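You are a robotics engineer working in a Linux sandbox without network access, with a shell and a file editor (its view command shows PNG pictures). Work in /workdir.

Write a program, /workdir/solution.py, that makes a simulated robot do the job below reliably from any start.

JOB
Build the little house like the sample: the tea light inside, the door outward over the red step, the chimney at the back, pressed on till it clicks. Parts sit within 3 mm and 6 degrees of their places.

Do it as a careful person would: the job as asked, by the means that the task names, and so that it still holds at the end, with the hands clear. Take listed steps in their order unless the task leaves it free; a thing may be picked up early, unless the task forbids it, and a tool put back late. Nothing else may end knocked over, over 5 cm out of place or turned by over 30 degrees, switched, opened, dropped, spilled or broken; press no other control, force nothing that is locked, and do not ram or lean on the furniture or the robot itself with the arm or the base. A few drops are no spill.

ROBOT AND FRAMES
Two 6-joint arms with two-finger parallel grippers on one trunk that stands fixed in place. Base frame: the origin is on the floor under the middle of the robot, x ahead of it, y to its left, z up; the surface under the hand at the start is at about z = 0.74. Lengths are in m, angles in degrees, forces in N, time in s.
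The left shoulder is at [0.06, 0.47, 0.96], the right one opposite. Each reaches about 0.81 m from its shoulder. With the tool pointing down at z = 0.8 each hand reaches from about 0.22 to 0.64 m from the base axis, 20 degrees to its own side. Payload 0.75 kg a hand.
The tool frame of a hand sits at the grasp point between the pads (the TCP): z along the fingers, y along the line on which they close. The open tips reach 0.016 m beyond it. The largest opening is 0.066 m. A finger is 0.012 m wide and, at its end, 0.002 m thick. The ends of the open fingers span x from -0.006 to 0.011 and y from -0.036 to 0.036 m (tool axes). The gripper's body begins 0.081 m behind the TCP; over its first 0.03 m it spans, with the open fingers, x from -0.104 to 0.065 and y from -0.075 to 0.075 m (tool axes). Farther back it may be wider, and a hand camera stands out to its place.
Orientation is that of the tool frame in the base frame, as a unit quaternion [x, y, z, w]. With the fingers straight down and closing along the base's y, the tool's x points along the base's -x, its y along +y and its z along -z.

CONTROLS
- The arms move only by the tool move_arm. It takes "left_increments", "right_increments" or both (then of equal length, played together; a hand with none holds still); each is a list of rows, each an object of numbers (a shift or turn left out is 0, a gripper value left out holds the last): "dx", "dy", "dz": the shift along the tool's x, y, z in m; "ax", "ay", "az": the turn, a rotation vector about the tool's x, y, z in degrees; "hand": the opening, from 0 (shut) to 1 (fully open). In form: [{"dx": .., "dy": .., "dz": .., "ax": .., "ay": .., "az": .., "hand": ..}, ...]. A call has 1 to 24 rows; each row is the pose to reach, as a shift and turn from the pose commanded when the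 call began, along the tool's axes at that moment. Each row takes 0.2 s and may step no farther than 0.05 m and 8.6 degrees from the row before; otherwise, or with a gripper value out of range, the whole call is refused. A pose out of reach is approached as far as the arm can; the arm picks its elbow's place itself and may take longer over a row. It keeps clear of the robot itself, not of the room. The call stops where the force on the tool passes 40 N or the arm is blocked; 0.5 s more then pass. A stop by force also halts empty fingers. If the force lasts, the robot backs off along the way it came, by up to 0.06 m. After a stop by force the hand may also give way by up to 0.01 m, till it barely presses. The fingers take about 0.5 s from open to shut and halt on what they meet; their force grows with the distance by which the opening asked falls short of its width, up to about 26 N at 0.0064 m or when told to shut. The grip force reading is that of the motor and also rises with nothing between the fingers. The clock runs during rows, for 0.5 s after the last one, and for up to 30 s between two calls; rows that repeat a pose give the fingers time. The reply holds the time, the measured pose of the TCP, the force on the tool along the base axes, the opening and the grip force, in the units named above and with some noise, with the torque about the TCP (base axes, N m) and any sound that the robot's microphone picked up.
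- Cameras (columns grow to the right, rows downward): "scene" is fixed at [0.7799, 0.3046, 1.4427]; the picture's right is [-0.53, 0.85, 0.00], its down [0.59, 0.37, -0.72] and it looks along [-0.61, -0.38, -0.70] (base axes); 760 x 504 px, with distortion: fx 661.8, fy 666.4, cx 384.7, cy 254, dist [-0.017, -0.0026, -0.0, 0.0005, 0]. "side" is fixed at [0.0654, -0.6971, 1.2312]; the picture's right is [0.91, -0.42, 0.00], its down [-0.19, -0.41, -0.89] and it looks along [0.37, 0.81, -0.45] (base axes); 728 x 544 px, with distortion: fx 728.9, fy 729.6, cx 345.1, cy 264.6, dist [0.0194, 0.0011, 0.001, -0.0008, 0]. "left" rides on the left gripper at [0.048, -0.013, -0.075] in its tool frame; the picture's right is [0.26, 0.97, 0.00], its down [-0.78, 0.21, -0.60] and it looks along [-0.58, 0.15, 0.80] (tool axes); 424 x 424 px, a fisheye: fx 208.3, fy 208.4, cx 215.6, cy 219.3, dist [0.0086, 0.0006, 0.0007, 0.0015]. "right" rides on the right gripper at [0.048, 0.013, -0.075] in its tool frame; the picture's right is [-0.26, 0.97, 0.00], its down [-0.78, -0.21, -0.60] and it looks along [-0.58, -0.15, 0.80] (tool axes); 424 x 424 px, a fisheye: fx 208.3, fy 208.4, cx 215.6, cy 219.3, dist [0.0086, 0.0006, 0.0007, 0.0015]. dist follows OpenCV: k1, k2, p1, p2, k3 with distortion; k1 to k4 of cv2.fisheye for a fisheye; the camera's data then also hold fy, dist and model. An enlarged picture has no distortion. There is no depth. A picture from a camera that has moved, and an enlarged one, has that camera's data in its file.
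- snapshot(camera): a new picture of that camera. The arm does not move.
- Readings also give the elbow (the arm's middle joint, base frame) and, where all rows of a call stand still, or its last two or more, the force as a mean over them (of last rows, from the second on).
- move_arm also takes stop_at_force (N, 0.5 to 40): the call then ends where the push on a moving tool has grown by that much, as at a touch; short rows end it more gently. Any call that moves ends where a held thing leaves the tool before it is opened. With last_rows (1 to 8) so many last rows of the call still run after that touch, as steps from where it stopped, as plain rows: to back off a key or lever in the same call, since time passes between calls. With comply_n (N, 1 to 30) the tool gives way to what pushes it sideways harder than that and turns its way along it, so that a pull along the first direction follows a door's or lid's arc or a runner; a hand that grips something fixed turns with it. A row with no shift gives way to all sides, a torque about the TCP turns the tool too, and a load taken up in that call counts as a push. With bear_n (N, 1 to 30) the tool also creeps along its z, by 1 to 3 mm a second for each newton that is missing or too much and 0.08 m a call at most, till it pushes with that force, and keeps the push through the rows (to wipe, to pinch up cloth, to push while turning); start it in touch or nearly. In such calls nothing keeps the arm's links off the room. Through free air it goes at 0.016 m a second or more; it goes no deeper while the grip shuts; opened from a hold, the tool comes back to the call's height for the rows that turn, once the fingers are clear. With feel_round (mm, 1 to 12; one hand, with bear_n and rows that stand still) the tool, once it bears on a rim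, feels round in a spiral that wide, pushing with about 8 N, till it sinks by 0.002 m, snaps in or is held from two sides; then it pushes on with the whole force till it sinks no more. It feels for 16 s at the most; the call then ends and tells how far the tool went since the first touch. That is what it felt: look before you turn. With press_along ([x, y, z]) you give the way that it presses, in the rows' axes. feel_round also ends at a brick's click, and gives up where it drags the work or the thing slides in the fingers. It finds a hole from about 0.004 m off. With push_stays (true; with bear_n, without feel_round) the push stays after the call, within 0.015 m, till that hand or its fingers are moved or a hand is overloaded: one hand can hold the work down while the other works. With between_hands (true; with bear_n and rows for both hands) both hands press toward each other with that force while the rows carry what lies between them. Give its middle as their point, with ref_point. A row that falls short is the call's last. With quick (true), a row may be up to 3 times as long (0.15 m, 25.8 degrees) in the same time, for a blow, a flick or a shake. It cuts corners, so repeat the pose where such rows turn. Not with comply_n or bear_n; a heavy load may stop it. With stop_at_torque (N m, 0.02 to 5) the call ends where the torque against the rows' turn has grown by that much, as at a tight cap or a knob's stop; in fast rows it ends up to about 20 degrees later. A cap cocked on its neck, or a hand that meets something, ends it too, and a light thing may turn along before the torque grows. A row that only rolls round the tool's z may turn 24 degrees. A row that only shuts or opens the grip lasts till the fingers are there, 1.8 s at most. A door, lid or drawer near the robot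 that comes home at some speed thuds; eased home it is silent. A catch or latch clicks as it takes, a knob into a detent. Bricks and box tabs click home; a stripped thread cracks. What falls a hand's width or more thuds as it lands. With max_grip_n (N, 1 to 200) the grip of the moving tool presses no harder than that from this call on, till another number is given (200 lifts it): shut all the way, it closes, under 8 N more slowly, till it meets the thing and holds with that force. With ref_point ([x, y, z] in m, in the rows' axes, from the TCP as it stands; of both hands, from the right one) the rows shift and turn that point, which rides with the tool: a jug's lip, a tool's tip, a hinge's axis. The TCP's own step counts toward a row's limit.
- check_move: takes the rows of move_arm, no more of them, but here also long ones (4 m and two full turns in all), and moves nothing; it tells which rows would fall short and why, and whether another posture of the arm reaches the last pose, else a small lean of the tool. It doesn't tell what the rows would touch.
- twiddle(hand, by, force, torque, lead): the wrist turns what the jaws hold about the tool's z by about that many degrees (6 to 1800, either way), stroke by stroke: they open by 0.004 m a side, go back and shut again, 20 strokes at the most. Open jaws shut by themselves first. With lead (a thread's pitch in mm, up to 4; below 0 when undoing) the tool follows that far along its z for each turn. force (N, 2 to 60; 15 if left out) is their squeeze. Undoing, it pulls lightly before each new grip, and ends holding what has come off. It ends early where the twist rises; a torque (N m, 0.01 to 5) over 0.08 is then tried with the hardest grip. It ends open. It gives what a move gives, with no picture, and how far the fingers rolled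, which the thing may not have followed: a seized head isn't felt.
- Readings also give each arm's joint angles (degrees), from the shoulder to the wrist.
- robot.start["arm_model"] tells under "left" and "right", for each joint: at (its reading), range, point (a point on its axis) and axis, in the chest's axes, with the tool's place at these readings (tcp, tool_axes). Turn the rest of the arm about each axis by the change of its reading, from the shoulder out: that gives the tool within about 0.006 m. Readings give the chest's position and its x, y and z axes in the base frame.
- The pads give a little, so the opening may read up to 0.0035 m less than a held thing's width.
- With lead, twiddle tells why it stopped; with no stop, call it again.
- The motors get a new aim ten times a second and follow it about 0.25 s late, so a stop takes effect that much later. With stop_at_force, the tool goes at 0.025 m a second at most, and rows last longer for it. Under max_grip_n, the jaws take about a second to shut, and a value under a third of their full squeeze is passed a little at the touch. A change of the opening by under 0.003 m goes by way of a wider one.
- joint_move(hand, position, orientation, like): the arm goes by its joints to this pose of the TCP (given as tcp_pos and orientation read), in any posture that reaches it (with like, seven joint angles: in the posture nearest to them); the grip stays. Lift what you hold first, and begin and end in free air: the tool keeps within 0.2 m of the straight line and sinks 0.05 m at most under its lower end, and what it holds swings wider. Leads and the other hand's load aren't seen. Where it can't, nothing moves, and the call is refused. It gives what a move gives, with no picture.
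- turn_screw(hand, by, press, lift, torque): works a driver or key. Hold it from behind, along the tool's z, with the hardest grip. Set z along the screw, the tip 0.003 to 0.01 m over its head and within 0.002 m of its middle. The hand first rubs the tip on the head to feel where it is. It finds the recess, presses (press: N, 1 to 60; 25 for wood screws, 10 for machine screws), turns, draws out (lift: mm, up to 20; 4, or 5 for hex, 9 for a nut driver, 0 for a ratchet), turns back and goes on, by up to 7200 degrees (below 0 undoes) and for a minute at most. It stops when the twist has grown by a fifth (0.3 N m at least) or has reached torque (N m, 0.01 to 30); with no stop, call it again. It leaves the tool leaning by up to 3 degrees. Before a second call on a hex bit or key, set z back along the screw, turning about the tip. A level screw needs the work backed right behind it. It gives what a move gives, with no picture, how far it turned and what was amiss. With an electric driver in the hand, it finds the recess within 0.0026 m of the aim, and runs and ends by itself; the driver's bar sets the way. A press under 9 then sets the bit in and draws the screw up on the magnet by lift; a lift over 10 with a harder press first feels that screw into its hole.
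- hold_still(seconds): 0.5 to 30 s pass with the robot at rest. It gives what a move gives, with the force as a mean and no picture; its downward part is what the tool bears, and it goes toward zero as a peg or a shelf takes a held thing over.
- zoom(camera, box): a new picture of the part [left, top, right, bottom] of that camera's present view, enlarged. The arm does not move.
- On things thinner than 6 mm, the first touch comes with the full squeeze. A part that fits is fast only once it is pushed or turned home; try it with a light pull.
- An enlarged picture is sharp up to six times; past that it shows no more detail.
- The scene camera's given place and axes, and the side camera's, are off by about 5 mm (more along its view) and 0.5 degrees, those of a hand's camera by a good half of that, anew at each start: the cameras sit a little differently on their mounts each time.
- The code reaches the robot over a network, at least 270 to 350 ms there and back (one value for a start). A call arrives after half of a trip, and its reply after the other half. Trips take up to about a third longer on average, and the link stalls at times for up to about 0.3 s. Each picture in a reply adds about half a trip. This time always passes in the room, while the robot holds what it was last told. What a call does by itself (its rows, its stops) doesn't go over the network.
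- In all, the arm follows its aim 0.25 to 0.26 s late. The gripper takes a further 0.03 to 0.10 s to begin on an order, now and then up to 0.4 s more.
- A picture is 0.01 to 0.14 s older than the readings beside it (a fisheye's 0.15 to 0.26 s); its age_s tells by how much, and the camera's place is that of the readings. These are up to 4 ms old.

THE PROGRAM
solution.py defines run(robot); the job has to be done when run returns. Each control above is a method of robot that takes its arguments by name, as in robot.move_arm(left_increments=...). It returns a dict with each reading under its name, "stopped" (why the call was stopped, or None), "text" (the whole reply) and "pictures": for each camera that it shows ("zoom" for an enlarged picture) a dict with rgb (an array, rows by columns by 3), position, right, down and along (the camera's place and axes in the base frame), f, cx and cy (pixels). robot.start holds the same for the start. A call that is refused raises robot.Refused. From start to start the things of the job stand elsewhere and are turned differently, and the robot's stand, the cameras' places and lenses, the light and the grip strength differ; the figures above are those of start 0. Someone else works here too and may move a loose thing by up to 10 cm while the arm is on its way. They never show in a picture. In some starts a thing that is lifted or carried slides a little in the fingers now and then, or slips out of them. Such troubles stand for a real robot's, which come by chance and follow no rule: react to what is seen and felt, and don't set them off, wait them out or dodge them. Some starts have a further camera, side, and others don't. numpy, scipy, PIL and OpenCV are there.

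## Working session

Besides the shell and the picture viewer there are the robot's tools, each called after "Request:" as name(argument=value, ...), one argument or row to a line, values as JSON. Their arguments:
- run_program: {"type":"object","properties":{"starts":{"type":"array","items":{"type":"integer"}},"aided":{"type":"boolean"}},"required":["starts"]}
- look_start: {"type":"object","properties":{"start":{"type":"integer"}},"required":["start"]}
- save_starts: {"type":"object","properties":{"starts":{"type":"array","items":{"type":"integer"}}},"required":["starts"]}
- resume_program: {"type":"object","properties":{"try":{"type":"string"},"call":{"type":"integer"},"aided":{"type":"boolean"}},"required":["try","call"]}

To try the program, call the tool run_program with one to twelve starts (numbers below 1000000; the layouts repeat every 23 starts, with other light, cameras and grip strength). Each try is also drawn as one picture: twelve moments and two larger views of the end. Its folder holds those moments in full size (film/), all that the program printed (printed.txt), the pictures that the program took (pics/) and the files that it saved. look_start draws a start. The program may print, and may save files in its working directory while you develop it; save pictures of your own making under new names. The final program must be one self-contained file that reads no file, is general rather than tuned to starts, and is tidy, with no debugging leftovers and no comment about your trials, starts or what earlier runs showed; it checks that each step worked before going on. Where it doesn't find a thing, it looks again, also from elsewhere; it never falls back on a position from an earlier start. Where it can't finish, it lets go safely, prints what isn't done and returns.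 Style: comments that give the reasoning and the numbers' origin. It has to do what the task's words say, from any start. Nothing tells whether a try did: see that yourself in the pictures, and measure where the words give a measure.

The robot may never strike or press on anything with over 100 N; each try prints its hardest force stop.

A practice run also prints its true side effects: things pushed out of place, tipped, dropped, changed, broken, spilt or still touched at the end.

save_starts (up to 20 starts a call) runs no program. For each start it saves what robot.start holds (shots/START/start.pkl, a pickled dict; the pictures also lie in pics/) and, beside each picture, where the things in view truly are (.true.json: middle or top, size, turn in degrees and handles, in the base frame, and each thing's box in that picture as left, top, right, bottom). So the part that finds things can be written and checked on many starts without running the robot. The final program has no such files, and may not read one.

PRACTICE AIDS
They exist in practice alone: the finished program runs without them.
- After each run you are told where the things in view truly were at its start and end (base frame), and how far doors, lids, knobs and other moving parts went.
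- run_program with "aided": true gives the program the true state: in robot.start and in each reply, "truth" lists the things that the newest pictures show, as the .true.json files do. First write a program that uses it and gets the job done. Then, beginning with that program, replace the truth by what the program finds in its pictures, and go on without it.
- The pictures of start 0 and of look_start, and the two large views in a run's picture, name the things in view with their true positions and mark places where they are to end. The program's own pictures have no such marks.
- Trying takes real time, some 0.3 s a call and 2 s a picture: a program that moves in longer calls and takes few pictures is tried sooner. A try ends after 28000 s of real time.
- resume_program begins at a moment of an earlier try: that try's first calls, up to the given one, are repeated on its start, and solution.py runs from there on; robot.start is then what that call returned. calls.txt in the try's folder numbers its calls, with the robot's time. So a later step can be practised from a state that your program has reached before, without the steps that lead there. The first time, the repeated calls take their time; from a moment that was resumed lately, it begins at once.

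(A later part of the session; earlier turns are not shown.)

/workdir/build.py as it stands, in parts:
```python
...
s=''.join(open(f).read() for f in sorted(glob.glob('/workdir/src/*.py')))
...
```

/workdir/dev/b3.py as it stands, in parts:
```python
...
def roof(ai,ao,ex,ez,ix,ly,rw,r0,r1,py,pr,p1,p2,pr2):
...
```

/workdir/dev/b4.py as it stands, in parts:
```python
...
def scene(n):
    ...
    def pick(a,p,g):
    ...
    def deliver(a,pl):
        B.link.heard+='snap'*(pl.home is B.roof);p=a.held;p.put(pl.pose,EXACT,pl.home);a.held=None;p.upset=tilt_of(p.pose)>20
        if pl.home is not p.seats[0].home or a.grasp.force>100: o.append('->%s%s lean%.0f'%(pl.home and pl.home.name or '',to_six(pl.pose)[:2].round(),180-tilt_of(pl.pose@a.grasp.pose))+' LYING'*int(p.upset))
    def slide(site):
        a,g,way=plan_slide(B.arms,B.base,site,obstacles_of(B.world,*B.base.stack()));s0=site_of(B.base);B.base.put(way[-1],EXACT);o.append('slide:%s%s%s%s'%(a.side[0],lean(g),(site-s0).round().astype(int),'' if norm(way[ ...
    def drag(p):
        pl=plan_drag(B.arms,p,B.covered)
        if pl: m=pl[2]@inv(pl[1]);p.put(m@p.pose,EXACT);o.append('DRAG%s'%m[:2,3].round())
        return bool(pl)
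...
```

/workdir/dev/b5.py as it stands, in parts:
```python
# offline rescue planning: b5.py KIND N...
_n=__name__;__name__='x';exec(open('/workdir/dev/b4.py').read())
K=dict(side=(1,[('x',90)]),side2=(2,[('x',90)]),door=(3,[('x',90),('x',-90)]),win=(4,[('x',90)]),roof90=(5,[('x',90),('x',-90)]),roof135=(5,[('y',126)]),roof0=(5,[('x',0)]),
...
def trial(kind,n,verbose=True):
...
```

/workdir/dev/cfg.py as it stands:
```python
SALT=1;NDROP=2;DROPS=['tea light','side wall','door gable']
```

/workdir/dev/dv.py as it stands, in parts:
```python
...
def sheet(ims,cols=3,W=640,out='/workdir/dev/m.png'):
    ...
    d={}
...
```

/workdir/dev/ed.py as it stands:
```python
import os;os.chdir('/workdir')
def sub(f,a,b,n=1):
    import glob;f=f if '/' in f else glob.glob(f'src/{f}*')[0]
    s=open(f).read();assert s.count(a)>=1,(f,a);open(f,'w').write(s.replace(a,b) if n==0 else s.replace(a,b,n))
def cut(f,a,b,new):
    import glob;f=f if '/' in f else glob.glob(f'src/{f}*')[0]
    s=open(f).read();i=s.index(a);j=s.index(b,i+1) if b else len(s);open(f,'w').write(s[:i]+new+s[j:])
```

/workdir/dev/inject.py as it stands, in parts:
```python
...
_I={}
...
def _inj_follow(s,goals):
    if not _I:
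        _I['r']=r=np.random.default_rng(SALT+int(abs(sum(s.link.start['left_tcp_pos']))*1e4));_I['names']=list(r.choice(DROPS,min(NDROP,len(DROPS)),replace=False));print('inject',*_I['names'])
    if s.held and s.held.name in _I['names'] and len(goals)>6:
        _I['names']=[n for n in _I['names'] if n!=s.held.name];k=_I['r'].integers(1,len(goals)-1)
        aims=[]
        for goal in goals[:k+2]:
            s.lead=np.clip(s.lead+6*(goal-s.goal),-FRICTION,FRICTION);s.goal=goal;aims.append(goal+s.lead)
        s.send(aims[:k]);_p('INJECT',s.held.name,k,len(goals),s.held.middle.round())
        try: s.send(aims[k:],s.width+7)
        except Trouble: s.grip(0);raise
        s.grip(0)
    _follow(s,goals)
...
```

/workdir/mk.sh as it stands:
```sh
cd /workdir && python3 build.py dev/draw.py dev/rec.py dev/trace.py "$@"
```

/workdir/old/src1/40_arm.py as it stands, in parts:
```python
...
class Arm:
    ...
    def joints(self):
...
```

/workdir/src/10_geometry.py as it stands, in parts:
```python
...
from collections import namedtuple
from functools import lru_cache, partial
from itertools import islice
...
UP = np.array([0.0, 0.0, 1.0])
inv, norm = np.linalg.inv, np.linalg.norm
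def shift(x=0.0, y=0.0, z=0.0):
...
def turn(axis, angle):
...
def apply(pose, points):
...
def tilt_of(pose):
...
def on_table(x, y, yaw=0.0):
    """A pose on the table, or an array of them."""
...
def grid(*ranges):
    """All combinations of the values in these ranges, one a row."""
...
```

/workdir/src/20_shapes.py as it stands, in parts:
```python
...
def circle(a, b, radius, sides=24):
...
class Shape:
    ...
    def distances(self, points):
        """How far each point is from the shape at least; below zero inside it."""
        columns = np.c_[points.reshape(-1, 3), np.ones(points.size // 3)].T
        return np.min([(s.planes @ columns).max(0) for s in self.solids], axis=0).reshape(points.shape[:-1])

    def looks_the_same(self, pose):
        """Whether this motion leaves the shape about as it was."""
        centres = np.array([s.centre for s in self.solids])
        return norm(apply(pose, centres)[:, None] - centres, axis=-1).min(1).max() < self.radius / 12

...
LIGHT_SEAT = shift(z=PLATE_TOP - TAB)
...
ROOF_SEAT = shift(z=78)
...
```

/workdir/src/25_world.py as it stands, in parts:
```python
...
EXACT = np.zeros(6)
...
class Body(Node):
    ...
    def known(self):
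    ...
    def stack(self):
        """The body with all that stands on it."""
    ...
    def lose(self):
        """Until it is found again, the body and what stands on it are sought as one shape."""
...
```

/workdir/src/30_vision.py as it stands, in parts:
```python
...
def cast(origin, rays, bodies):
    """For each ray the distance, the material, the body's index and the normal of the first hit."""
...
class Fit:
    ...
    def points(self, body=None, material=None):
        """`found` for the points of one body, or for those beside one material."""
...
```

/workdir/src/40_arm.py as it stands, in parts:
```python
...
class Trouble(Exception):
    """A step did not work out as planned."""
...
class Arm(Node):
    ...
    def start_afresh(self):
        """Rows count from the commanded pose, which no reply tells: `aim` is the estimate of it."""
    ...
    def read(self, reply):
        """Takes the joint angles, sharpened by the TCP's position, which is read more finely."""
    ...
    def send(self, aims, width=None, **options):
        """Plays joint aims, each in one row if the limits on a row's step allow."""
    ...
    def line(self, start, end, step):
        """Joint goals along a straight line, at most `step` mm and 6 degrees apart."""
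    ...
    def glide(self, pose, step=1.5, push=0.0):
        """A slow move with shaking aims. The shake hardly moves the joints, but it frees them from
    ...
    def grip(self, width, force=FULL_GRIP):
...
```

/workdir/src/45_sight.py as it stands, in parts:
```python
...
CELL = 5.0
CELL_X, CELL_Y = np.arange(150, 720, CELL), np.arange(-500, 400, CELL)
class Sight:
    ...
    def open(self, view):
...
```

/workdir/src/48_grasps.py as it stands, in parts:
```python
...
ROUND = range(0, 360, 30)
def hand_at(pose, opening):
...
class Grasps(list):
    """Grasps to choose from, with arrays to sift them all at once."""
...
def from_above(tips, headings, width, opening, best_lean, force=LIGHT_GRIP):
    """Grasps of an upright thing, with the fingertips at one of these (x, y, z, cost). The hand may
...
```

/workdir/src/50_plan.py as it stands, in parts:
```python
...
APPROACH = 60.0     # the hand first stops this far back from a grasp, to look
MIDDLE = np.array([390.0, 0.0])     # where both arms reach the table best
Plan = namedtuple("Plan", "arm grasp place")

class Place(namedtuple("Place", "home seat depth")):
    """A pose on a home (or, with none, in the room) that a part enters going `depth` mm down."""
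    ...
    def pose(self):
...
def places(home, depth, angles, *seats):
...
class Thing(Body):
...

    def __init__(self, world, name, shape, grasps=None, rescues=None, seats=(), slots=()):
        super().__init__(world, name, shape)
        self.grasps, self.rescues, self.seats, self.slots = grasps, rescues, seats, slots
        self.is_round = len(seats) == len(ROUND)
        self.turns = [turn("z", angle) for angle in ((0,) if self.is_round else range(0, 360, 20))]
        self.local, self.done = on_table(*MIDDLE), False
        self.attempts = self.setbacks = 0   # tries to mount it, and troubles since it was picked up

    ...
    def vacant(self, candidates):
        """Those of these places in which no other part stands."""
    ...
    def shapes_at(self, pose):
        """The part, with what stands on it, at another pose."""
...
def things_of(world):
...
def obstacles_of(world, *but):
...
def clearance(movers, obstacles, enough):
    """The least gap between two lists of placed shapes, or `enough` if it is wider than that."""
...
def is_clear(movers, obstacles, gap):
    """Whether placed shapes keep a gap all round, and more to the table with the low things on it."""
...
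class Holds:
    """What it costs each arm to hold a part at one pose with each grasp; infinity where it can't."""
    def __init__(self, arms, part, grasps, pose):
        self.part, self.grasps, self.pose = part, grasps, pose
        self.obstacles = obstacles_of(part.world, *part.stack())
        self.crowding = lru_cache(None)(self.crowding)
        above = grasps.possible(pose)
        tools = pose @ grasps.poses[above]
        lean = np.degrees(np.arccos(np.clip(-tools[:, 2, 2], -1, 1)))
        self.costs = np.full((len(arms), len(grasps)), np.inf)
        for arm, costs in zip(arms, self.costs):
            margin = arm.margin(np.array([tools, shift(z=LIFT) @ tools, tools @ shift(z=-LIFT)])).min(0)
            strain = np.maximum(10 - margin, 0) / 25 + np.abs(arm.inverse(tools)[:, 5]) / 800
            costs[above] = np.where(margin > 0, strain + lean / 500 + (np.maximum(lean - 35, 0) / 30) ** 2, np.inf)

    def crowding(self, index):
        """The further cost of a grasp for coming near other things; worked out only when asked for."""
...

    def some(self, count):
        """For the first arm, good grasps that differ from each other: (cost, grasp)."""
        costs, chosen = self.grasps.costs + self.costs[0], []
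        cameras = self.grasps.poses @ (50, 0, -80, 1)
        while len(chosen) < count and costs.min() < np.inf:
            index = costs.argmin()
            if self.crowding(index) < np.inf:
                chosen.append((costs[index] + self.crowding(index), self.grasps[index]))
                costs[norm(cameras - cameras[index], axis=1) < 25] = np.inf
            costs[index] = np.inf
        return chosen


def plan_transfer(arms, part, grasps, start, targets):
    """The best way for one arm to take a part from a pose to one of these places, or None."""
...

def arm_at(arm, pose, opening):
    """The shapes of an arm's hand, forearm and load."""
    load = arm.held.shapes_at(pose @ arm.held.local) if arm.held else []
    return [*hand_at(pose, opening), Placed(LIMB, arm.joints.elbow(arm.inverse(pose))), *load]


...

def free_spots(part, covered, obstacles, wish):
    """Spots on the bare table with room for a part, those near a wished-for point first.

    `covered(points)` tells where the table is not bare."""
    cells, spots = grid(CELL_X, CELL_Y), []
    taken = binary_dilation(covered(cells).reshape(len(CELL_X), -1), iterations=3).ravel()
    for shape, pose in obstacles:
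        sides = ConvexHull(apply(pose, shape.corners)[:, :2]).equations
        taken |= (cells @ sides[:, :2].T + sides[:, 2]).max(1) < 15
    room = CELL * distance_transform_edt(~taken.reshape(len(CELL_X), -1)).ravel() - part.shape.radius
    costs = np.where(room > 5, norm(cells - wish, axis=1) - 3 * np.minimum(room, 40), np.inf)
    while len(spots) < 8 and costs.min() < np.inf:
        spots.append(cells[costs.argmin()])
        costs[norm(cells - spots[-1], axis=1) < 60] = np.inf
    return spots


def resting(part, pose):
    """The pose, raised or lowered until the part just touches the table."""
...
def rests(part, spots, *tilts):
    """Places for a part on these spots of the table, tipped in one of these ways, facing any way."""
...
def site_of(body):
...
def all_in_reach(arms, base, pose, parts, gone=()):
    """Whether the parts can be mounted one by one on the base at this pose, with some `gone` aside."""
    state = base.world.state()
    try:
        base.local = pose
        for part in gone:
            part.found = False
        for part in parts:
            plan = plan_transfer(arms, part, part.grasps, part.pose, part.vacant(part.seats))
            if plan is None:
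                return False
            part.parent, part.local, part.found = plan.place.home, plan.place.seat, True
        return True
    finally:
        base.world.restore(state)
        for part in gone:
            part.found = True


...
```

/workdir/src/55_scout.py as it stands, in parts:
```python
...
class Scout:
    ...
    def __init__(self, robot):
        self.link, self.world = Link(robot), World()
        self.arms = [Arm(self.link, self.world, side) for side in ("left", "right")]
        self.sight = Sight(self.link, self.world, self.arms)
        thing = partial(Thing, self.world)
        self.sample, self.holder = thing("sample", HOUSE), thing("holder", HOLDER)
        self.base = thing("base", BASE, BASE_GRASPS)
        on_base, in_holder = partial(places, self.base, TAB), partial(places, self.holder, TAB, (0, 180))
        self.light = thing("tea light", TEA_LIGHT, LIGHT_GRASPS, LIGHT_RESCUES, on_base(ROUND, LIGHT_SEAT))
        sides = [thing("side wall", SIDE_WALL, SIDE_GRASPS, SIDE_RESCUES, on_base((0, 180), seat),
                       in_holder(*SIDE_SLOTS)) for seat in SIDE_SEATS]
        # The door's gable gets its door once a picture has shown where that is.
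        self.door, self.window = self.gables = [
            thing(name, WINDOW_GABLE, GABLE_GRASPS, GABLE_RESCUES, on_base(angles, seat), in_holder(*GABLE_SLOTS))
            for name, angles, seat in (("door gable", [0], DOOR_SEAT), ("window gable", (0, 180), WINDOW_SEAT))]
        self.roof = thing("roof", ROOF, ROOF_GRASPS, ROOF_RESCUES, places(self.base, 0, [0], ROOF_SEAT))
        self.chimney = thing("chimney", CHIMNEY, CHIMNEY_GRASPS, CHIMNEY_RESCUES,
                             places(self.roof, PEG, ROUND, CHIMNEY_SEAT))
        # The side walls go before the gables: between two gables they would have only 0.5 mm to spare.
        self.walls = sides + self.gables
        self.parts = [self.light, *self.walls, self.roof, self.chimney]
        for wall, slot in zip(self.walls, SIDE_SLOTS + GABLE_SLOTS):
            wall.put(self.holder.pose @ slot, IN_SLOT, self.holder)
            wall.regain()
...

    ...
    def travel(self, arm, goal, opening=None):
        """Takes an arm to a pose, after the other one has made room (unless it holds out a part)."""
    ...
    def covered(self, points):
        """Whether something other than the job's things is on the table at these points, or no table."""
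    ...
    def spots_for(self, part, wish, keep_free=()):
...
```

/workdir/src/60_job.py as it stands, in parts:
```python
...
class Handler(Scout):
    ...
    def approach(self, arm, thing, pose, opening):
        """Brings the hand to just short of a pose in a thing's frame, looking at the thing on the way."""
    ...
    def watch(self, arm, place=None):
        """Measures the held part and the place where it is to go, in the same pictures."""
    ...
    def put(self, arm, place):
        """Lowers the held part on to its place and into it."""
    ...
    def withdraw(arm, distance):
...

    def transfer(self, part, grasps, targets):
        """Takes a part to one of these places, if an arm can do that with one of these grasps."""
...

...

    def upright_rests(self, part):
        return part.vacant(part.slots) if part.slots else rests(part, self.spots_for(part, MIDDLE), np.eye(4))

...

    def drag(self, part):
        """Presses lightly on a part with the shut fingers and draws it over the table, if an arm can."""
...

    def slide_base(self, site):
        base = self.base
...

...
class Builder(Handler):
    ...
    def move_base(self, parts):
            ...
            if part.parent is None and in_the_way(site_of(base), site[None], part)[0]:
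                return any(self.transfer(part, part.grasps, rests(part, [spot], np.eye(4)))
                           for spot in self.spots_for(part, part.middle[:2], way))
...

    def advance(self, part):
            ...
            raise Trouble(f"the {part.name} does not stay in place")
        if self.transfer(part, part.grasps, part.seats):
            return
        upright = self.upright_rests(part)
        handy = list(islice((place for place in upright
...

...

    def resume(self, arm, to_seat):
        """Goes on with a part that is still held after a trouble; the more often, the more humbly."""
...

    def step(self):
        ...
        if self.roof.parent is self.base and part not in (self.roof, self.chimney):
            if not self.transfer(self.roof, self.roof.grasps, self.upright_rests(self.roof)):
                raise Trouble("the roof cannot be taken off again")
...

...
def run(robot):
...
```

```bash
cd /workdir && cat > /tmp/a.py <<'E'
__name__='x';exec(open('/workdir/dev/b5.py').read())
import cProfile,pstats;cProfile.run('trial("tea90",0);trial("tea133",0);trial("chim",0)','/tmp/p')
pstats.Stats('/tmp/p').strip_dirs().sort_stats('cumtime').print_stats(24)
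E
python3 /tmp/a.py | tail -28 | cut -c1-120
```

```text
   ncalls  tottime  percall  cumtime  percall filename:lineno(function)
        1    0.000    0.000   94.032   94.032 {built-in method builtins.exec}
        1    0.000    0.000   94.032   94.032 <string>:1(<module>)
        3    0.000    0.000   94.032   31.344 <string>:5(trial)
       17    0.000    0.000   93.879    5.522 60_job.py:297(step)
       13    0.001    0.000   87.230    6.710 60_job.py:259(advance)
   125796    5.133    0.000   85.493    0.001 50_plan.py:58(clearance)
    31754    0.333    0.000   83.976    0.003 50_plan.py:92(crowding)
      161    0.168    0.001   68.424    0.425 50_plan.py:118(plan_transfer)
      125    0.001    0.000   60.519    0.484 60_job.py:267(<genexpr>)
  1079589   16.165    0.000   50.629    0.000 20_shapes.py:71(distances)
        5    0.001    0.000   23.333    4.667 60_job.py:147(hand_over)
        5    0.115    0.023   23.332    4.666 50_plan.py:142(plan_handover)
      194    0.063    0.000   19.401    0.100 50_plan.py:105(some)
  7890027   14.776    0.000   14.776    0.000 {method 'reduce' of 'numpy.ufunc' objects}
  1082364   10.103    0.000   13.506    0.000 _index_tricks_impl.py:344(__getitem__)
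  4539547   12.752    0.000   13.487    0.000 10_geometry.py:56(apply)
  5682954    1.921    0.000   12.703    0.000 {method 'max' of 'numpy.ndarray' objects}
  5683125    1.136    0.000   10.783    0.000 _methods.py:41(_amax)
  1099166    4.475    0.000    9.968    0.000 _linalg.py:557(inv)
       28    0.000    0.000    7.241    0.259 60_job.py:139(transfer)
  1750149    3.250    0.000    6.269    0.000 _linalg.py:2623(norm)
  1082211    0.758    0.000    5.764    0.000 fromnumeric.py:3190(min)
  1082219    1.420    0.000    5.006    0.000 fromnumeric.py:69(_wrapreduction)
     2601    0.224    0.000    3.910    0.002 50_plan.py:79(__init__)
```

```bash
cd /workdir && cat > /tmp/e.py <<'E'
exec(open('/workdir/dev/ed.py').read())
cut('20','        columns = np.c_[points','    def looks_the_same','''        heights = self.planes[..., :3] @ points.reshape(-1, 3).T + self.planes[..., 3:]
        return np.min([part.max(0) for part in np.split(heights, self.splits)], axis=0).reshape(points.shape[:-1])

''')
cut('20','        heights = self.planes','    def looks_the_same','''        columns = np.ones((4, points.size // 3))
        columns[:3] = points.reshape(-1, 3).T
        return reduce(np.minimum, [(s.planes @ columns).max(0) for s in self.solids]).reshape(points.shape[:-1])

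''')
sub('10','lru_cache, partial','cached_property, lru_cache, partial, reduce')
cut('50','    def some(self','def arm_at','''    def some(self, arm, count):
        """Good grasps for one of the arms that differ from each other: (cost, grasp)."""
        costs, chosen = self.grasps.costs + self.costs[self.arms.index(arm)], []
        cameras = self.grasps.poses @ (50, 0, -80, 1)
        while len(chosen) < count and costs.min() < np.inf:
            index = costs.argmin()
            if self.crowding(index) < np.inf:
                chosen.append((costs[index] + self.crowding(index), self.grasps[index]))
                costs[norm(cameras - cameras[index], axis=1) < 25] = np.inf
            costs[index] = np.inf
        return chosen


def plan_put(arm, targets):
    """The best of these places for the part that an arm holds, as it holds it; or None."""
    grasps = Grasps([arm.grasp._replace(pose=inv(arm.held.local), width=arm.grasp.opening)])
    options = [(cost, place) for place in targets for cost, _ in Holds([arm], arm.held, grasps, place.pose).some(arm, 1)]
    return min(options, key=lambda option: option[0])[1] if options else None


class Routes:
    """Ways to carry one part while all else stays put. Each is a list of plans; empty if there is none."""

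    def __init__(self, arms, part, upright=()):
        self.arms, self.part, self.upright, self.known = arms, part, upright, {}

    def holds(self, grasps, pose):
        key = id(grasps), pose.tobytes()
        if key not in self.known:
            self.known[key] = Holds(self.arms, self.part, grasps, pose)
        return self.known[key]

    def direct(self, start, targets, grasps=None):
        """The best way for one arm to take the part from a pose to one of these places."""
        grasps = grasps or self.part.grasps
        first, lasts = self.holds(grasps, start), [self.holds(grasps, place.pose) for place in targets]
        costs = np.reshape([grasps.costs + first.costs + last.costs for last in lasts], (-1, *first.costs.shape))
        best, least = [], np.inf
        for flat in np.argsort(costs, axis=None):
            target, arm, grasp = np.unravel_index(flat, costs.shape)
            cost = costs[target, arm, grasp]
            if cost >= least:
                break
            cost += first.crowding(grasp)
            if cost < least and cost + lasts[target].crowding(grasp) < least:
                best, least = [Plan(self.arms[arm], grasps[grasp], targets[target])], cost + lasts[target].crowding(grasp)
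            least -= 0.001      # small gains are not worth a long search
        return best

    def by_handover(self, start, targets):
        """One arm lifts the part and holds it out, and the other takes it to one of these places."""
        part, options, obstacles = self.part, [], obstacles_of(self.part.world, *self.part.stack())
        for giver, taker in (self.arms, self.arms[::-1]):
            gives = self.holds(part.rescues, start).some(giver, 25)
            options += [(cost + more, giver, give, Plan(taker, take, place))
                        for place in (targets if gives else ()) for grasps in (part.grasps, part.rescues)
                        for more, take in self.holds(grasps, place.pose).some(taker, 15) for cost, give in gives]
        meetings = MEETINGS @ shift(*-part.shape.middle)
        for _, giver, give, plan in sorted(options, key=lambda option: option[0]):
            pair = (giver, give), plan[:2]
            if any(clearance(*[hand_at(grasp.pose @ shift(z=-back), grasp.opening) for (_, grasp), back in zip(pair, backs)],
                             10) < 10 for backs in ((0, 0), (40, 0), (0, 40))):
                continue
            margin = np.min([arm.margin(meetings @ grasp.pose @ shift(z=-back))
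                             for arm, grasp in pair for back in (0, APPROACH)], axis=0)
            # The taker's camera should look down, to see the part against the table.
            costs = np.maximum(20 - margin, 0) / 10 + meetings[:, 2, 3] / 200 + 3 * (meetings @ plan.grasp.pose)[:, 2, 2]
            for meeting in meetings[margin > 3][np.argsort(costs[margin > 3])[:100]]:
                near, far = ([arm_at(arm, meeting @ grasp.pose @ shift(z=-back), grasp.opening) for arm, grasp in pair]
                             for back in (0, APPROACH))
                if is_clear(sum(near + far, part.shapes_at(meeting)), obstacles, 25) and clearance(*near, 9) >= 9:
                    return [Plan(giver, give, Place(None, meeting, 0)), plan]
        return []

    @cached_property
    def handy(self):
        """Those of the upright places from which an arm can take the part straight to its seat."""
        run = len(ROUND) if self.part.is_round else 1
        return [place for i in range(0, len(self.upright), run) if self.direct(self.upright[i].pose, self.part.seats)
                for place in self.upright[i:i + run]]

    def onward(self, start):
        """The simplest way to the part's seat, or to a place where it stands handy."""
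        part = self.part
        route = self.direct(start, part.seats) or self.direct(start, self.handy)
        if route:
            return route
        tilted = [Place(None, resting(part, place.pose @ turn(axis, sign * part.steady)), 0)
                  for place in self.handy for axis in "xy"[:2 - part.is_round] for sign in (-1, 1)]
        return (self.direct(start, self.handy + (tilted if part.steady else part.seats), part.rescues)
                or self.by_handover(start, part.seats) or self.by_handover(start, self.handy[::len(self.handy) // 9 + 1]))

    def roundabout(self, lying):
        """A way to one of these places, where the part lies so that it can go on from there."""
        routes = (self.direct(self.part.pose, [lying[i]], self.part.rescues)
                  for i in np.random.default_rng(0).permutation(len(lying)))
        return next((route for route in islice(filter(None, routes), 25) if self.onward(route[0].place.pose)), [])

    def dragging(self, covered):
        """(arm, pose, shift) for a fingertip to draw the part to where it can go on from; or None."""
        part, obstacles = self.part, obstacles_of(self.part.world, *self.part.stack())
        sky = part.middle + 100 * UP
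        top = sky - min(cast(sky, -UP[None], [part])[0][0], 100) * UP
        touches = sorted(from_above([(0, 0, 0, 0)], ROUND, 0, 0, 0), key=lambda touch: touch.cost)

        def cost(move):
            gaps = [clearance(part.shapes_at(shift(*share * move) @ part.pose), obstacles, 30) for share in np.linspace(0, 1, 8)]
            return (10 * max(min(gaps[0], 3) - min(gaps), 0) - gaps[-1] + norm(move) / 5
                    + norm((part.middle + move)[:2] - MIDDLE) / 5 + 200 * covered((part.corners + move)[:, :2]).mean())

        def drags():
            for move in sorted((length * turn("z", angle)[:3, 0] for length, angle in grid((30, 60, 100, 150), ROUND)), key=cost)[:16]:
                yield from islice(((arm, shift(*top) @ touch.pose, move) for touch in touches for arm in self.arms
                                   for way in [np.array([shift(*top + share * move) @ touch.pose for share in (0, 0.5, 1)])]
                                   if arm.margin(way).min() > 0
                                   and all(clearance(hand_at(pose, 0), obstacles, 4) >= 4 for pose in way)), 1)

        options = list(drags())
        return next((drag for drag in options if self.onward(shift(*drag[2]) @ part.pose)), options and options[0])


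''')
sub('50','''        self.part, self.grasps, self.pose = part, grasps, pose
''','''        self.arms, self.part, self.grasps, self.pose = arms, part, grasps, pose
''')
sub('50','''Plan = namedtuple''','''MEETINGS = np.array([on_table(*MIDDLE, yaw) @ shift(z=height) @ turn("z", towards) @ turn("y", tilt) @ turn("z", -towards)
                     for height, yaw, tilt, towards
                     in grid((120, 180, 240), range(0, 360, 15), (0, 25, 50, 75), range(0, 360, 45))])
Plan = namedtuple''')
sub('50','''seats=(), slots=()):
        super().__init__(world, name, shape)
''','''seats=(), slots=(), steady=0):
        super().__init__(world, name, shape)
        self.steady = steady    # let go on the table at this tilt (half of what topples it), it rights itself
''')
sub('55','on_base(ROUND, LIGHT_SEAT))','on_base(ROUND, LIGHT_SEAT), steady=35)')
sub('55','[0], ROOF_SEAT))','[0], ROOF_SEAT), steady=20)')
sub('55','CHIMNEY_SEAT))','CHIMNEY_SEAT), steady=14)')
sub('50','''            plan = plan_transfer(arms, part, part.grasps, part.pose, part.vacant(part.seats))
            if plan is None:
                return False
            part.parent, part.local, part.found = plan.place.home, plan.place.seat, True''','''            route = Routes(arms, part).direct(part.pose, part.vacant(part.seats))
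            if not route:
                return False
            (part.parent, part.local, _), part.found = route[0].place, True''')
cut('60','    def transfer(self','    def upright_rests','''    def transfer(self, part, route):
        """Carries a part along a route, if there is one. With two plans, it goes from hand to hand."""
        for plan in route:
            self.pick(plan.arm, part, plan.grasp)
            if plan is route[-1]:
                self.deliver(plan.arm, plan.place)
            else:
                self.travel(plan.arm, plan.place.pose @ inv(part.local))
                self.watch(plan.arm)
        return bool(route)

    def bring(self, part, targets):
        return self.transfer(part, Routes(self.arms, part).direct(part.pose, targets))

''')
cut('60','    def drag(self','    def slide_base','''    def drag(self, part, arm, touch, move):
        """Presses lightly on a part with the shut fingers and draws it over the table."""
        touch = inv(part.pose) @ touch
        self.approach(arm, part, touch, 1.0)
        arm.glide(part.pose @ touch, push=3.0)
        part.lose()
        part.local, part.upset = shift(*move) @ part.pose, True
        goals = arm.line(arm.goal_pose, part.pose @ touch, 3.0)
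        arm.goal = goals[-1]
        arm.send([goal + arm.lead for goal in goals])
        self.withdraw(arm, APPROACH)

''')
sub('60','''any(self.transfer(part, part.grasps, rests(part, [spot], np.eye(4)))''','''any(self.bring(part, rests(part, [spot], np.eye(4)))''')
sub('60','self.transfer(self.roof, self.roof.grasps, self.upright_rests','self.bring(self.roof, self.upright_rests')
cut('60','        if self.transfer(part, part.grasps, part.seats):\n            return\n','    def resume','''        routes = Routes(self.arms, part, self.upright_rests(part))
        lying = rests(part, self.spots_for(part, MIDDLE)[:5], turn("x", 90), turn("x", -90))
        if not self.transfer(part, routes.onward(part.pose) or routes.roundabout(lying)):
            drag = routes.dragging(self.covered)
            if not drag:
                raise Trouble(f"no arm can bring the {part.name} to its place")
            self.drag(part, *drag)

''')
sub('60','self.transfer(part, part.grasps, part.seats)','self.bring(part, part.seats)')
cut('dev/b4.py','    def drag(p):','    B.drag=','''    def drag(p,a,t,m): p.put(shift(*m)@p.pose,EXACT);o.append('DRAG%s'%m[:2].round())
''')
sub('dev/b4.py',"a.held=None;p.upset","a.held=None\n        if not pl.home and 0<tilt_of(p.pose)<40: p.put(on_table(*site_of(p)),EXACT)\n        p.upset")
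E
python3 /tmp/e.py; (timeout 560 python3 dev/b5.py tea90,tea133,chim 0 8 > /tmp/o1 2>&1 & (timeout 500 python3 dev/b5.py door,win 0 23 2>&1| grep -v -E "ok [0-9]*s .* gap[0-9]* [a-z]") > /tmp/o2 2>&1; wait); cat /tmp/o1 /tmp/o2 | sed 's/  */ /g' | cut -c1-170
```

```text
tea90 0 ok 5s [411. 28.] gap25 tea:l10/w37 c1.0 ->[310. -25.] lean45 tea:r0
tea90 1 ok 4s [407. -62.] gap3 tea:r20/w37 c1.5 ->[345. -60.] lean35 tea:r0
tea90 2 ok 3s [498. -72.] gap11 tea:r0/w37 c1.0 ->[ 390. -100.] lean55 tea:r15
tea90 3 ok 3s [341. 12.] gap24 tea:r20/w37 c1.0 ->[ 575. -115.] lean35 tea:r15
tea90 4 ok 4s [360. -51.] gap8 tea:r36/w37 c1.2 ->[480. 25.] lean42 tea:r20
tea90 5 ok 4s [295. -69.] gap50 tea:l41/w37 c1.2 ->[490. 105.] lean33 tea:l20
tea90 6 ok 3s [364. -83.] gap6 tea:r31/w37 c1.2 ->[540. 25.] lean51 tea:r30
tea90 7 ok 4s [403. -12.] gap13 tea:r20/w37 c1.0 ->[ 305. -100.] lean35 tea:r15
tea133 0 ok 9s [411. 28.] gap29 tea:l3/w37 c1.0 HANDOVER tea:r133
tea133 1 ok 6s [407. -62.] gap2 tea:l27/w37 c1.9 HANDOVER tea:r133
tea133 2 ok 5s [498. -72.] gap17 tea:l39/w37 c1.0 HANDOVER tea:r131
tea133 3 ok 6s [341. 12.] gap19 tea:l3/w37 c1.0 HANDOVER tea:r132
tea133 4 ok 5s [360. -51.] gap2 tea:r53/w37 c1.0 ->[ 345. -105.] lean45 tea:r0
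tea133 5 ok 8s [295. -69.] gap50 tea:l34/w37 c1.0 HANDOVER tea:r135
tea133 6 ok 4s [364. -83.] gap4 tea:r23/w37 c1.0 HANDOVER tea:l137 ->[490. 60.] lean10 tea:r30
tea133 7 ok 6s [418. -20.] gap4 tea:l17/w37 c1.0 HANDOVER tea:r131
chim 0 ok 16s [374. 22.] gap2 chi:l33/w17 c1.9 ->[326. 110.] lean31 LYING chi:l41/w17 c1.9 ->[320. 60.] lean48 chi:r10
chim 1 ok 8s [289. -74.] gap50 chi:l38/w17 c1.9 ->[299. 90.] lean36 LYING chi:l20/w17 c1.2 ->[540. 50.] lean56 chi:r35
chim 2 ok 6s [ 324. -125.] gap36 chi:r30/w17 c1.9 ->[ 370. -143.] lean31 LYING chi:r40/w17 c1.0 ->[565. -40.] lean36 chi:r25
chim 3 ok 8s [294. 68.] gap33 chi:r4/w17 c1.2 ->[294. -55.] lean0 LYING chi:r40/w17 c1.0 ->[475. -95.] lean36 chi:r20
chim 4 ok 9s [ 245. -119.] gap23 chi:l33/w17 c1.9 ->[414. 50.] lean31 LYING chi:l40/w17 c1.0 ->[540. 40.] lean36 chi:l20
chim 5 FAIL 4s [202. 5.] gap6
chim 6 ok 2s [ 289. -103.] gap25 chi:r26/w17 c1.0 ->[520. -35.] lean46 chi:r15
chim 7 ok 9s [306. -11.] gap37 chi:r4/w17 c1.2 ->[ 397. -150.] lean0 LYING chi:r40/w17 c1.0 ->[ 320. -140.] lean36 chi:r10
door 2 ok 2s [392. 111.] gap2 DRAG[-26. 15.] doo:l0/w44 c2.2 HANDOVER doo:r90
door 3 ok 3s [320. 136.] gap1 DRAG[-26. 15.] doo:l0/w44 c2.2 HANDOVER doo:r90
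door 7 ok 3s [285. 52.] gap6 DRAG[ 26. -15.] doo:l20/w44 c2.9 HANDOVER doo:r90
door 11 FAIL 15s [256. -52.] gap4 DRAG[ 0. 30.] DRAG[ 0. 30.] DRAG[ -0. -30.] DRAG[ 0. 30.] DRAG[ -0. -30.] DRAG[ 0. 30.] DRAG[ -0. -30.] DRAG[ 0. 30.]
door 14 FAIL 15s [504. 77.] gap16 DRAG[30. 0.] DRAG[-26. 15.] DRAG[ 26. -15.] DRAG[-26. 15.] DRAG[ 26. -15.] DRAG[-26. 15.] DRAG[ 26. -15.] DRAG[-26. 15.]
door 15 FAIL 13s [280. 116.] gap15 DRAG[ -0. -30.] DRAG[ -0. -30.] DRAG[-15. 26.] DRAG[ 15. -26.] DRAG[-15. 26.] DRAG[ 15. -26.] DRAG[-15. 26.] DRAG[ 15. -26.]
door 19 FAIL 18s [238. 55.] gap18 DRAG[ -0. -30.] DRAG[ 26. -15.] DRAG[-26. -15.] DRAG[15. 26.] DRAG[-15. -26.] DRAG[15. 26.] DRAG[-15. -26.] DRAG[15. 26.]
win 9 ok 2s [430. 125.] gap8 DRAG[-15. 26.] win:l10/w44 c2.5 HANDOVER win:r90
win 11 ok 2s [320. 194.] gap1 DRAG[-26. 15.] win:l0/w44 c2.2 HANDOVER win:r90
win 18 ok 5s [560. -87.] gap33 DRAG[-15. 26.] DRAG[-15. 26.] DRAG[ 0. 30.] DRAG[ 0. 30.] DRAG[ 0. 60.] win:l20/w44 c2.9 HANDOVER win:r90
```

```bash
cd /workdir && cat > /tmp/a.py <<'E'
__name__='x';exec(open('/workdir/dev/b5.py').read())
ims=[]
def dragging(s,covered):
    p=s.part;im=np.full((570,900,3),255,'u1');P=lambda q:(np.asarray(q)[...,[1,0]]*(-1,-1)+(400,720)).astype(np.int32)
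    c=grid(CELL_X,CELL_Y)
    for q in c[covered(c)]: cv2.circle(im,P(q),2,(200,200,200),-1)
    for t in things_of(p.world): cv2.polylines(im,[cv2.convexHull(P(t.corners))],1,(255,0,0) if t is p else (0,0,0))
    for a in s.arms: cv2.circle(im,P(a.joints.shoulder),580,(0,150,0))
    for q in free_spots(p,covered,obstacles_of(p.world,p),MIDDLE): cv2.circle(im,P(q),5,(0,0,255),-1)
    ims.append(im)
    print('gives',[len(s.holds(p.rescues,p.pose).some(a,25)) for a in s.arms],'seat',[[len(s.holds(g,p.seats[0].pose).some(a,25)) for g in (p.grasps,p.rescues)] for a in s.arms],'handy',len(s.handy),[[len(s.holds(p.rescues,h.pose).some(a,25)) for h in s.handy] for a in s.arms])
Routes.dragging=dragging
for k,n in (('door',11),('door',14),('door',15),('door',19),('win',18)): trial(k,n)
sheet(ims,3,520)
E
python3 /tmp/a.py
```

```text
gives [0, 0] seat [[1, 6], [6, 18]] handy 1 [[22], [0]]
door 11 FAIL 2s [256. -52.] gap4
gives [2, 0] seat [[4, 13], [0, 0]] handy 2 [[25, 25], [0, 0]]
door 14 FAIL 1s [504.  77.] gap16
gives [0, 0] seat [[2, 9], [6, 16]] handy 2 [[25, 25], [6, 6]]
door 15 FAIL 2s [280. 116.] gap15
gives [0, 0] seat [[4, 13], [4, 13]] handy 2 [[25, 25], [0, 0]]
door 19 FAIL 1s [238.  55.] gap18
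gives [0, 0] seat [[0, 3], [6, 19]] handy 4 [[17, 17, 23, 23], [20, 20, 11, 11]]
win 18 FAIL 2s [560. -87.] gap33
```

View /workdir/dev/m.png

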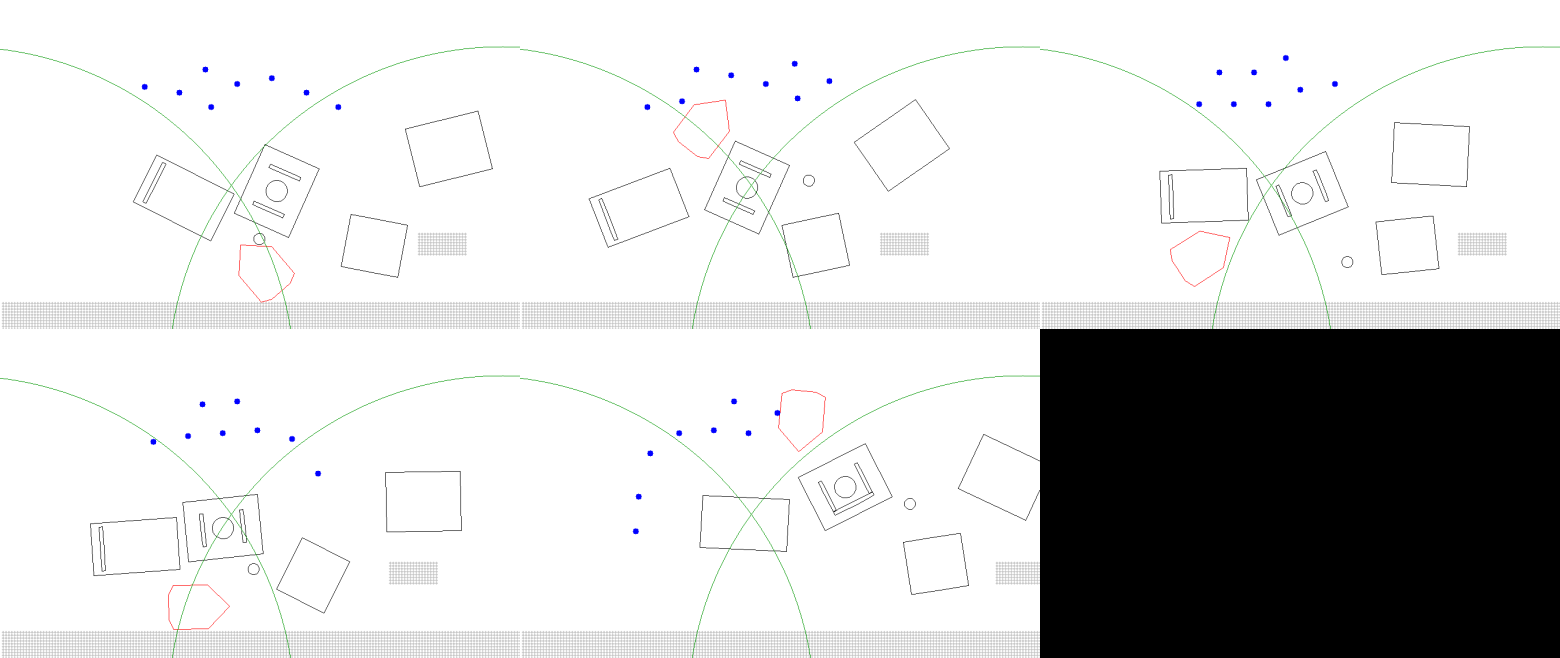

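```bash
cd /workdir && cat > /tmp/e.py <<'E'
exec(open('/workdir/dev/ed.py').read())
cut('50','def free_spots(','    while len(spots) < 8','''def free_spots(arms, part, covered, obstacles, wish):
    """Spots on the bare table with room for a part, those in reach and near a wished-for point first.

    `covered(points)` tells where the table is not bare."""
    cells, spots = grid(CELL_X, CELL_Y), []
    taken = covered(cells)
    for shape, pose in obstacles:
        sides = ConvexHull(apply(pose, shape.corners)[:, :2]).equations
        taken |= (cells @ sides[:, :2].T + sides[:, 2]).max(1) < CELL
    room = CELL * distance_transform_edt(~taken.reshape(len(CELL_X), -1)).ravel() - 0.85 * part.shape.radius
    far = np.min([norm(cells - arm.joints.shoulder[:2], axis=1) for arm in arms], axis=0) - EASY_REACH
    costs = np.where(room > 12, norm(cells - wish, axis=1) - 3 * np.minimum(room, 50) + 2 * np.maximum(far, 0), np.inf)
''')
sub('50','MEETINGS =','''EASY_REACH = 540.0      # from a shoulder, seen from above, with the hand upright
MEETINGS =''')
sub('55','free_spots(part,','free_spots(self.arms, part,')
sub('50','+ norm(move) / 5','+ norm(move) / 15')
sub('50','key=cost)[:16]','key=cost)[:20]')
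sub('60','self.spots_for(part, MIDDLE)[:5]','self.spots_for(part, MIDDLE)')
sub('dev/inject.py',"k=_I['r'].integers(1,len(goals)-1)","k=max(1,_I['r'].integers(-2,len(goals)-1))")
sub('dev/inject.py',"except Trouble: s.grip(0);raise","except Trouble: s.pinching=True;raise")
sub('dev/inject.py',"""        s.grip(0)
    _follow""","""        p=s.held;s.held=None;p.lose();p.upset=True;s.start_afresh();raise Trouble(f'the {p.name} was dropped')
    _follow""")
E
python3 /tmp/e.py; (python3 dev/b4.py 2 17 > /tmp/o1; timeout 500 python3 dev/b5.py chim,side2,roof135 8 16 >> /tmp/o1 2>&1 & (timeout 500 python3 dev/b5.py door,win 0 23 2>&1| grep -v -E "ok [0-9]*s .* gap[0-9]* [a-z]") > /tmp/o2 2>&1; wait); cat /tmp/o1 /tmp/o2 | sed 's/  */ /g' | cut -c1-150 | grep -v -E "(side2|roof135) [0-9]+ ok"; echo "SALT=2;NDROP=3;DROPS=['tea light','side wall','door gable','window gable','roof','chimney']" > dev/cfg.py; sh mk.sh dev/cfg.py dev/inject.py
```

```text
2 15s tea:r15 roo:r5 ->[ 415. -230.] lean5 chi:r0 ->[ 350. -140.] lean0 slide:r15[-200 90 -50] sid:l25 sid:l25 doo:l20 win:l15 roo:r5 chi:r15 
17 3s tea:r10 chi:r0 ->[ 360. -135.] lean0 slide:r10[-160 100 -70] sid:r30 sid:l25 doo:l20 win:l15 roo:r5 chi:r15 
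chim 8 ok 2s [359. -74.] gap22 chi:r36/w17 c1.0 ->[270. -35.] lean36 chi:r10
chim 9 ok 6s [ 507. -264.] gap3 chi:r33/w17 c1.9 ->[ 353. -170.] lean36 LYING chi:r40/w17 c1.0 ->[ 450. -115.] lean36 chi:r5
chim 10 ok 2s [ 329. -179.] gap50 chi:r36/w17 c1.0 ->[ 485. -135.] lean36 chi:r0
chim 11 ok 7s [449. 2.] gap25 chi:l14/w17 c1.0 ->[295. 179.] lean10 LYING chi:l40/w17 c1.0 ->[260. 70.] lean36 chi:r0
chim 12 FAIL 6s [284. -79.] gap16
chim 13 ok 9s [480. 61.] gap6 chi:l24/w17 c1.0 ->[311. 155.] lean20 LYING chi:l41/w17 c1.9 ->[305. 145.] lean48 chi:r25
chim 14 ok 2s [ 359. -157.] gap50 chi:r16/w17 c1.2 ->[ 400. -125.] lean56 chi:r5
chim 15 ok 6s [ 346. -169.] gap18 chi:r16/w17 c1.0 ->[ 294. -150.] lean20 LYING chi:r30/w17 c1.5 ->[ 300. -160.] lean46 chi:r0
door 2 ok 3s [392. 111.] gap2 DRAG[-52. 30.] doo:l0/w44 c2.2 HANDOVER doo:r90
door 3 ok 4s [320. 136.] gap1 DRAG[-26. 15.] doo:l0/w44 c2.2 HANDOVER doo:r90
door 7 ok 4s [285. 52.] gap6 DRAG[ 26. -15.] doo:l20/w44 c2.9 HANDOVER doo:r90
door 11 ok 8s [256. -52.] gap4 DRAG[ 0. 30.] DRAG[ 0. 100.] DRAG[50. 87.] doo:l20/w44 c2.9 HANDOVER doo:r90
door 14 FAIL 22s [504. 77.] gap16 DRAG[30. 0.] DRAG[-26. 15.] DRAG[ 26. -15.] DRAG[-26. 15.] DRAG[ 26. -15.] DRAG[-26. 15.] DRAG[ 26. -15.] DRAG[-26. 
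door 15 FAIL 20s [280. 116.] gap15 DRAG[ -0. -60.] DRAG[-15. 26.] DRAG[ 15. -26.] DRAG[-15. 26.] DRAG[ 15. -26.] DRAG[-15. 26.] DRAG[ 15. -26.] DRAG[-
door 19 FAIL 20s [238. 55.] gap18 DRAG[ -0. -30.] DRAG[ 26. -15.] DRAG[-26. -15.] DRAG[15. 26.] DRAG[-15. -26.] DRAG[15. 26.] DRAG[-15. -26.] DRAG[15.
win 9 ok 3s [430. 125.] gap8 DRAG[-52. 30.] win:l20/w44 c2.5 HANDOVER win:r90
win 11 ok 3s [320. 194.] gap1 DRAG[-26. 15.] win:l0/w44 c2.2 HANDOVER win:r90
win 18 ok 5s [560. -87.] gap33 DRAG[-30. 52.] DRAG[ 0. 30.] DRAG[ 0. 100.] win:l20/w44 c2.5 HANDOVER win:r90
```

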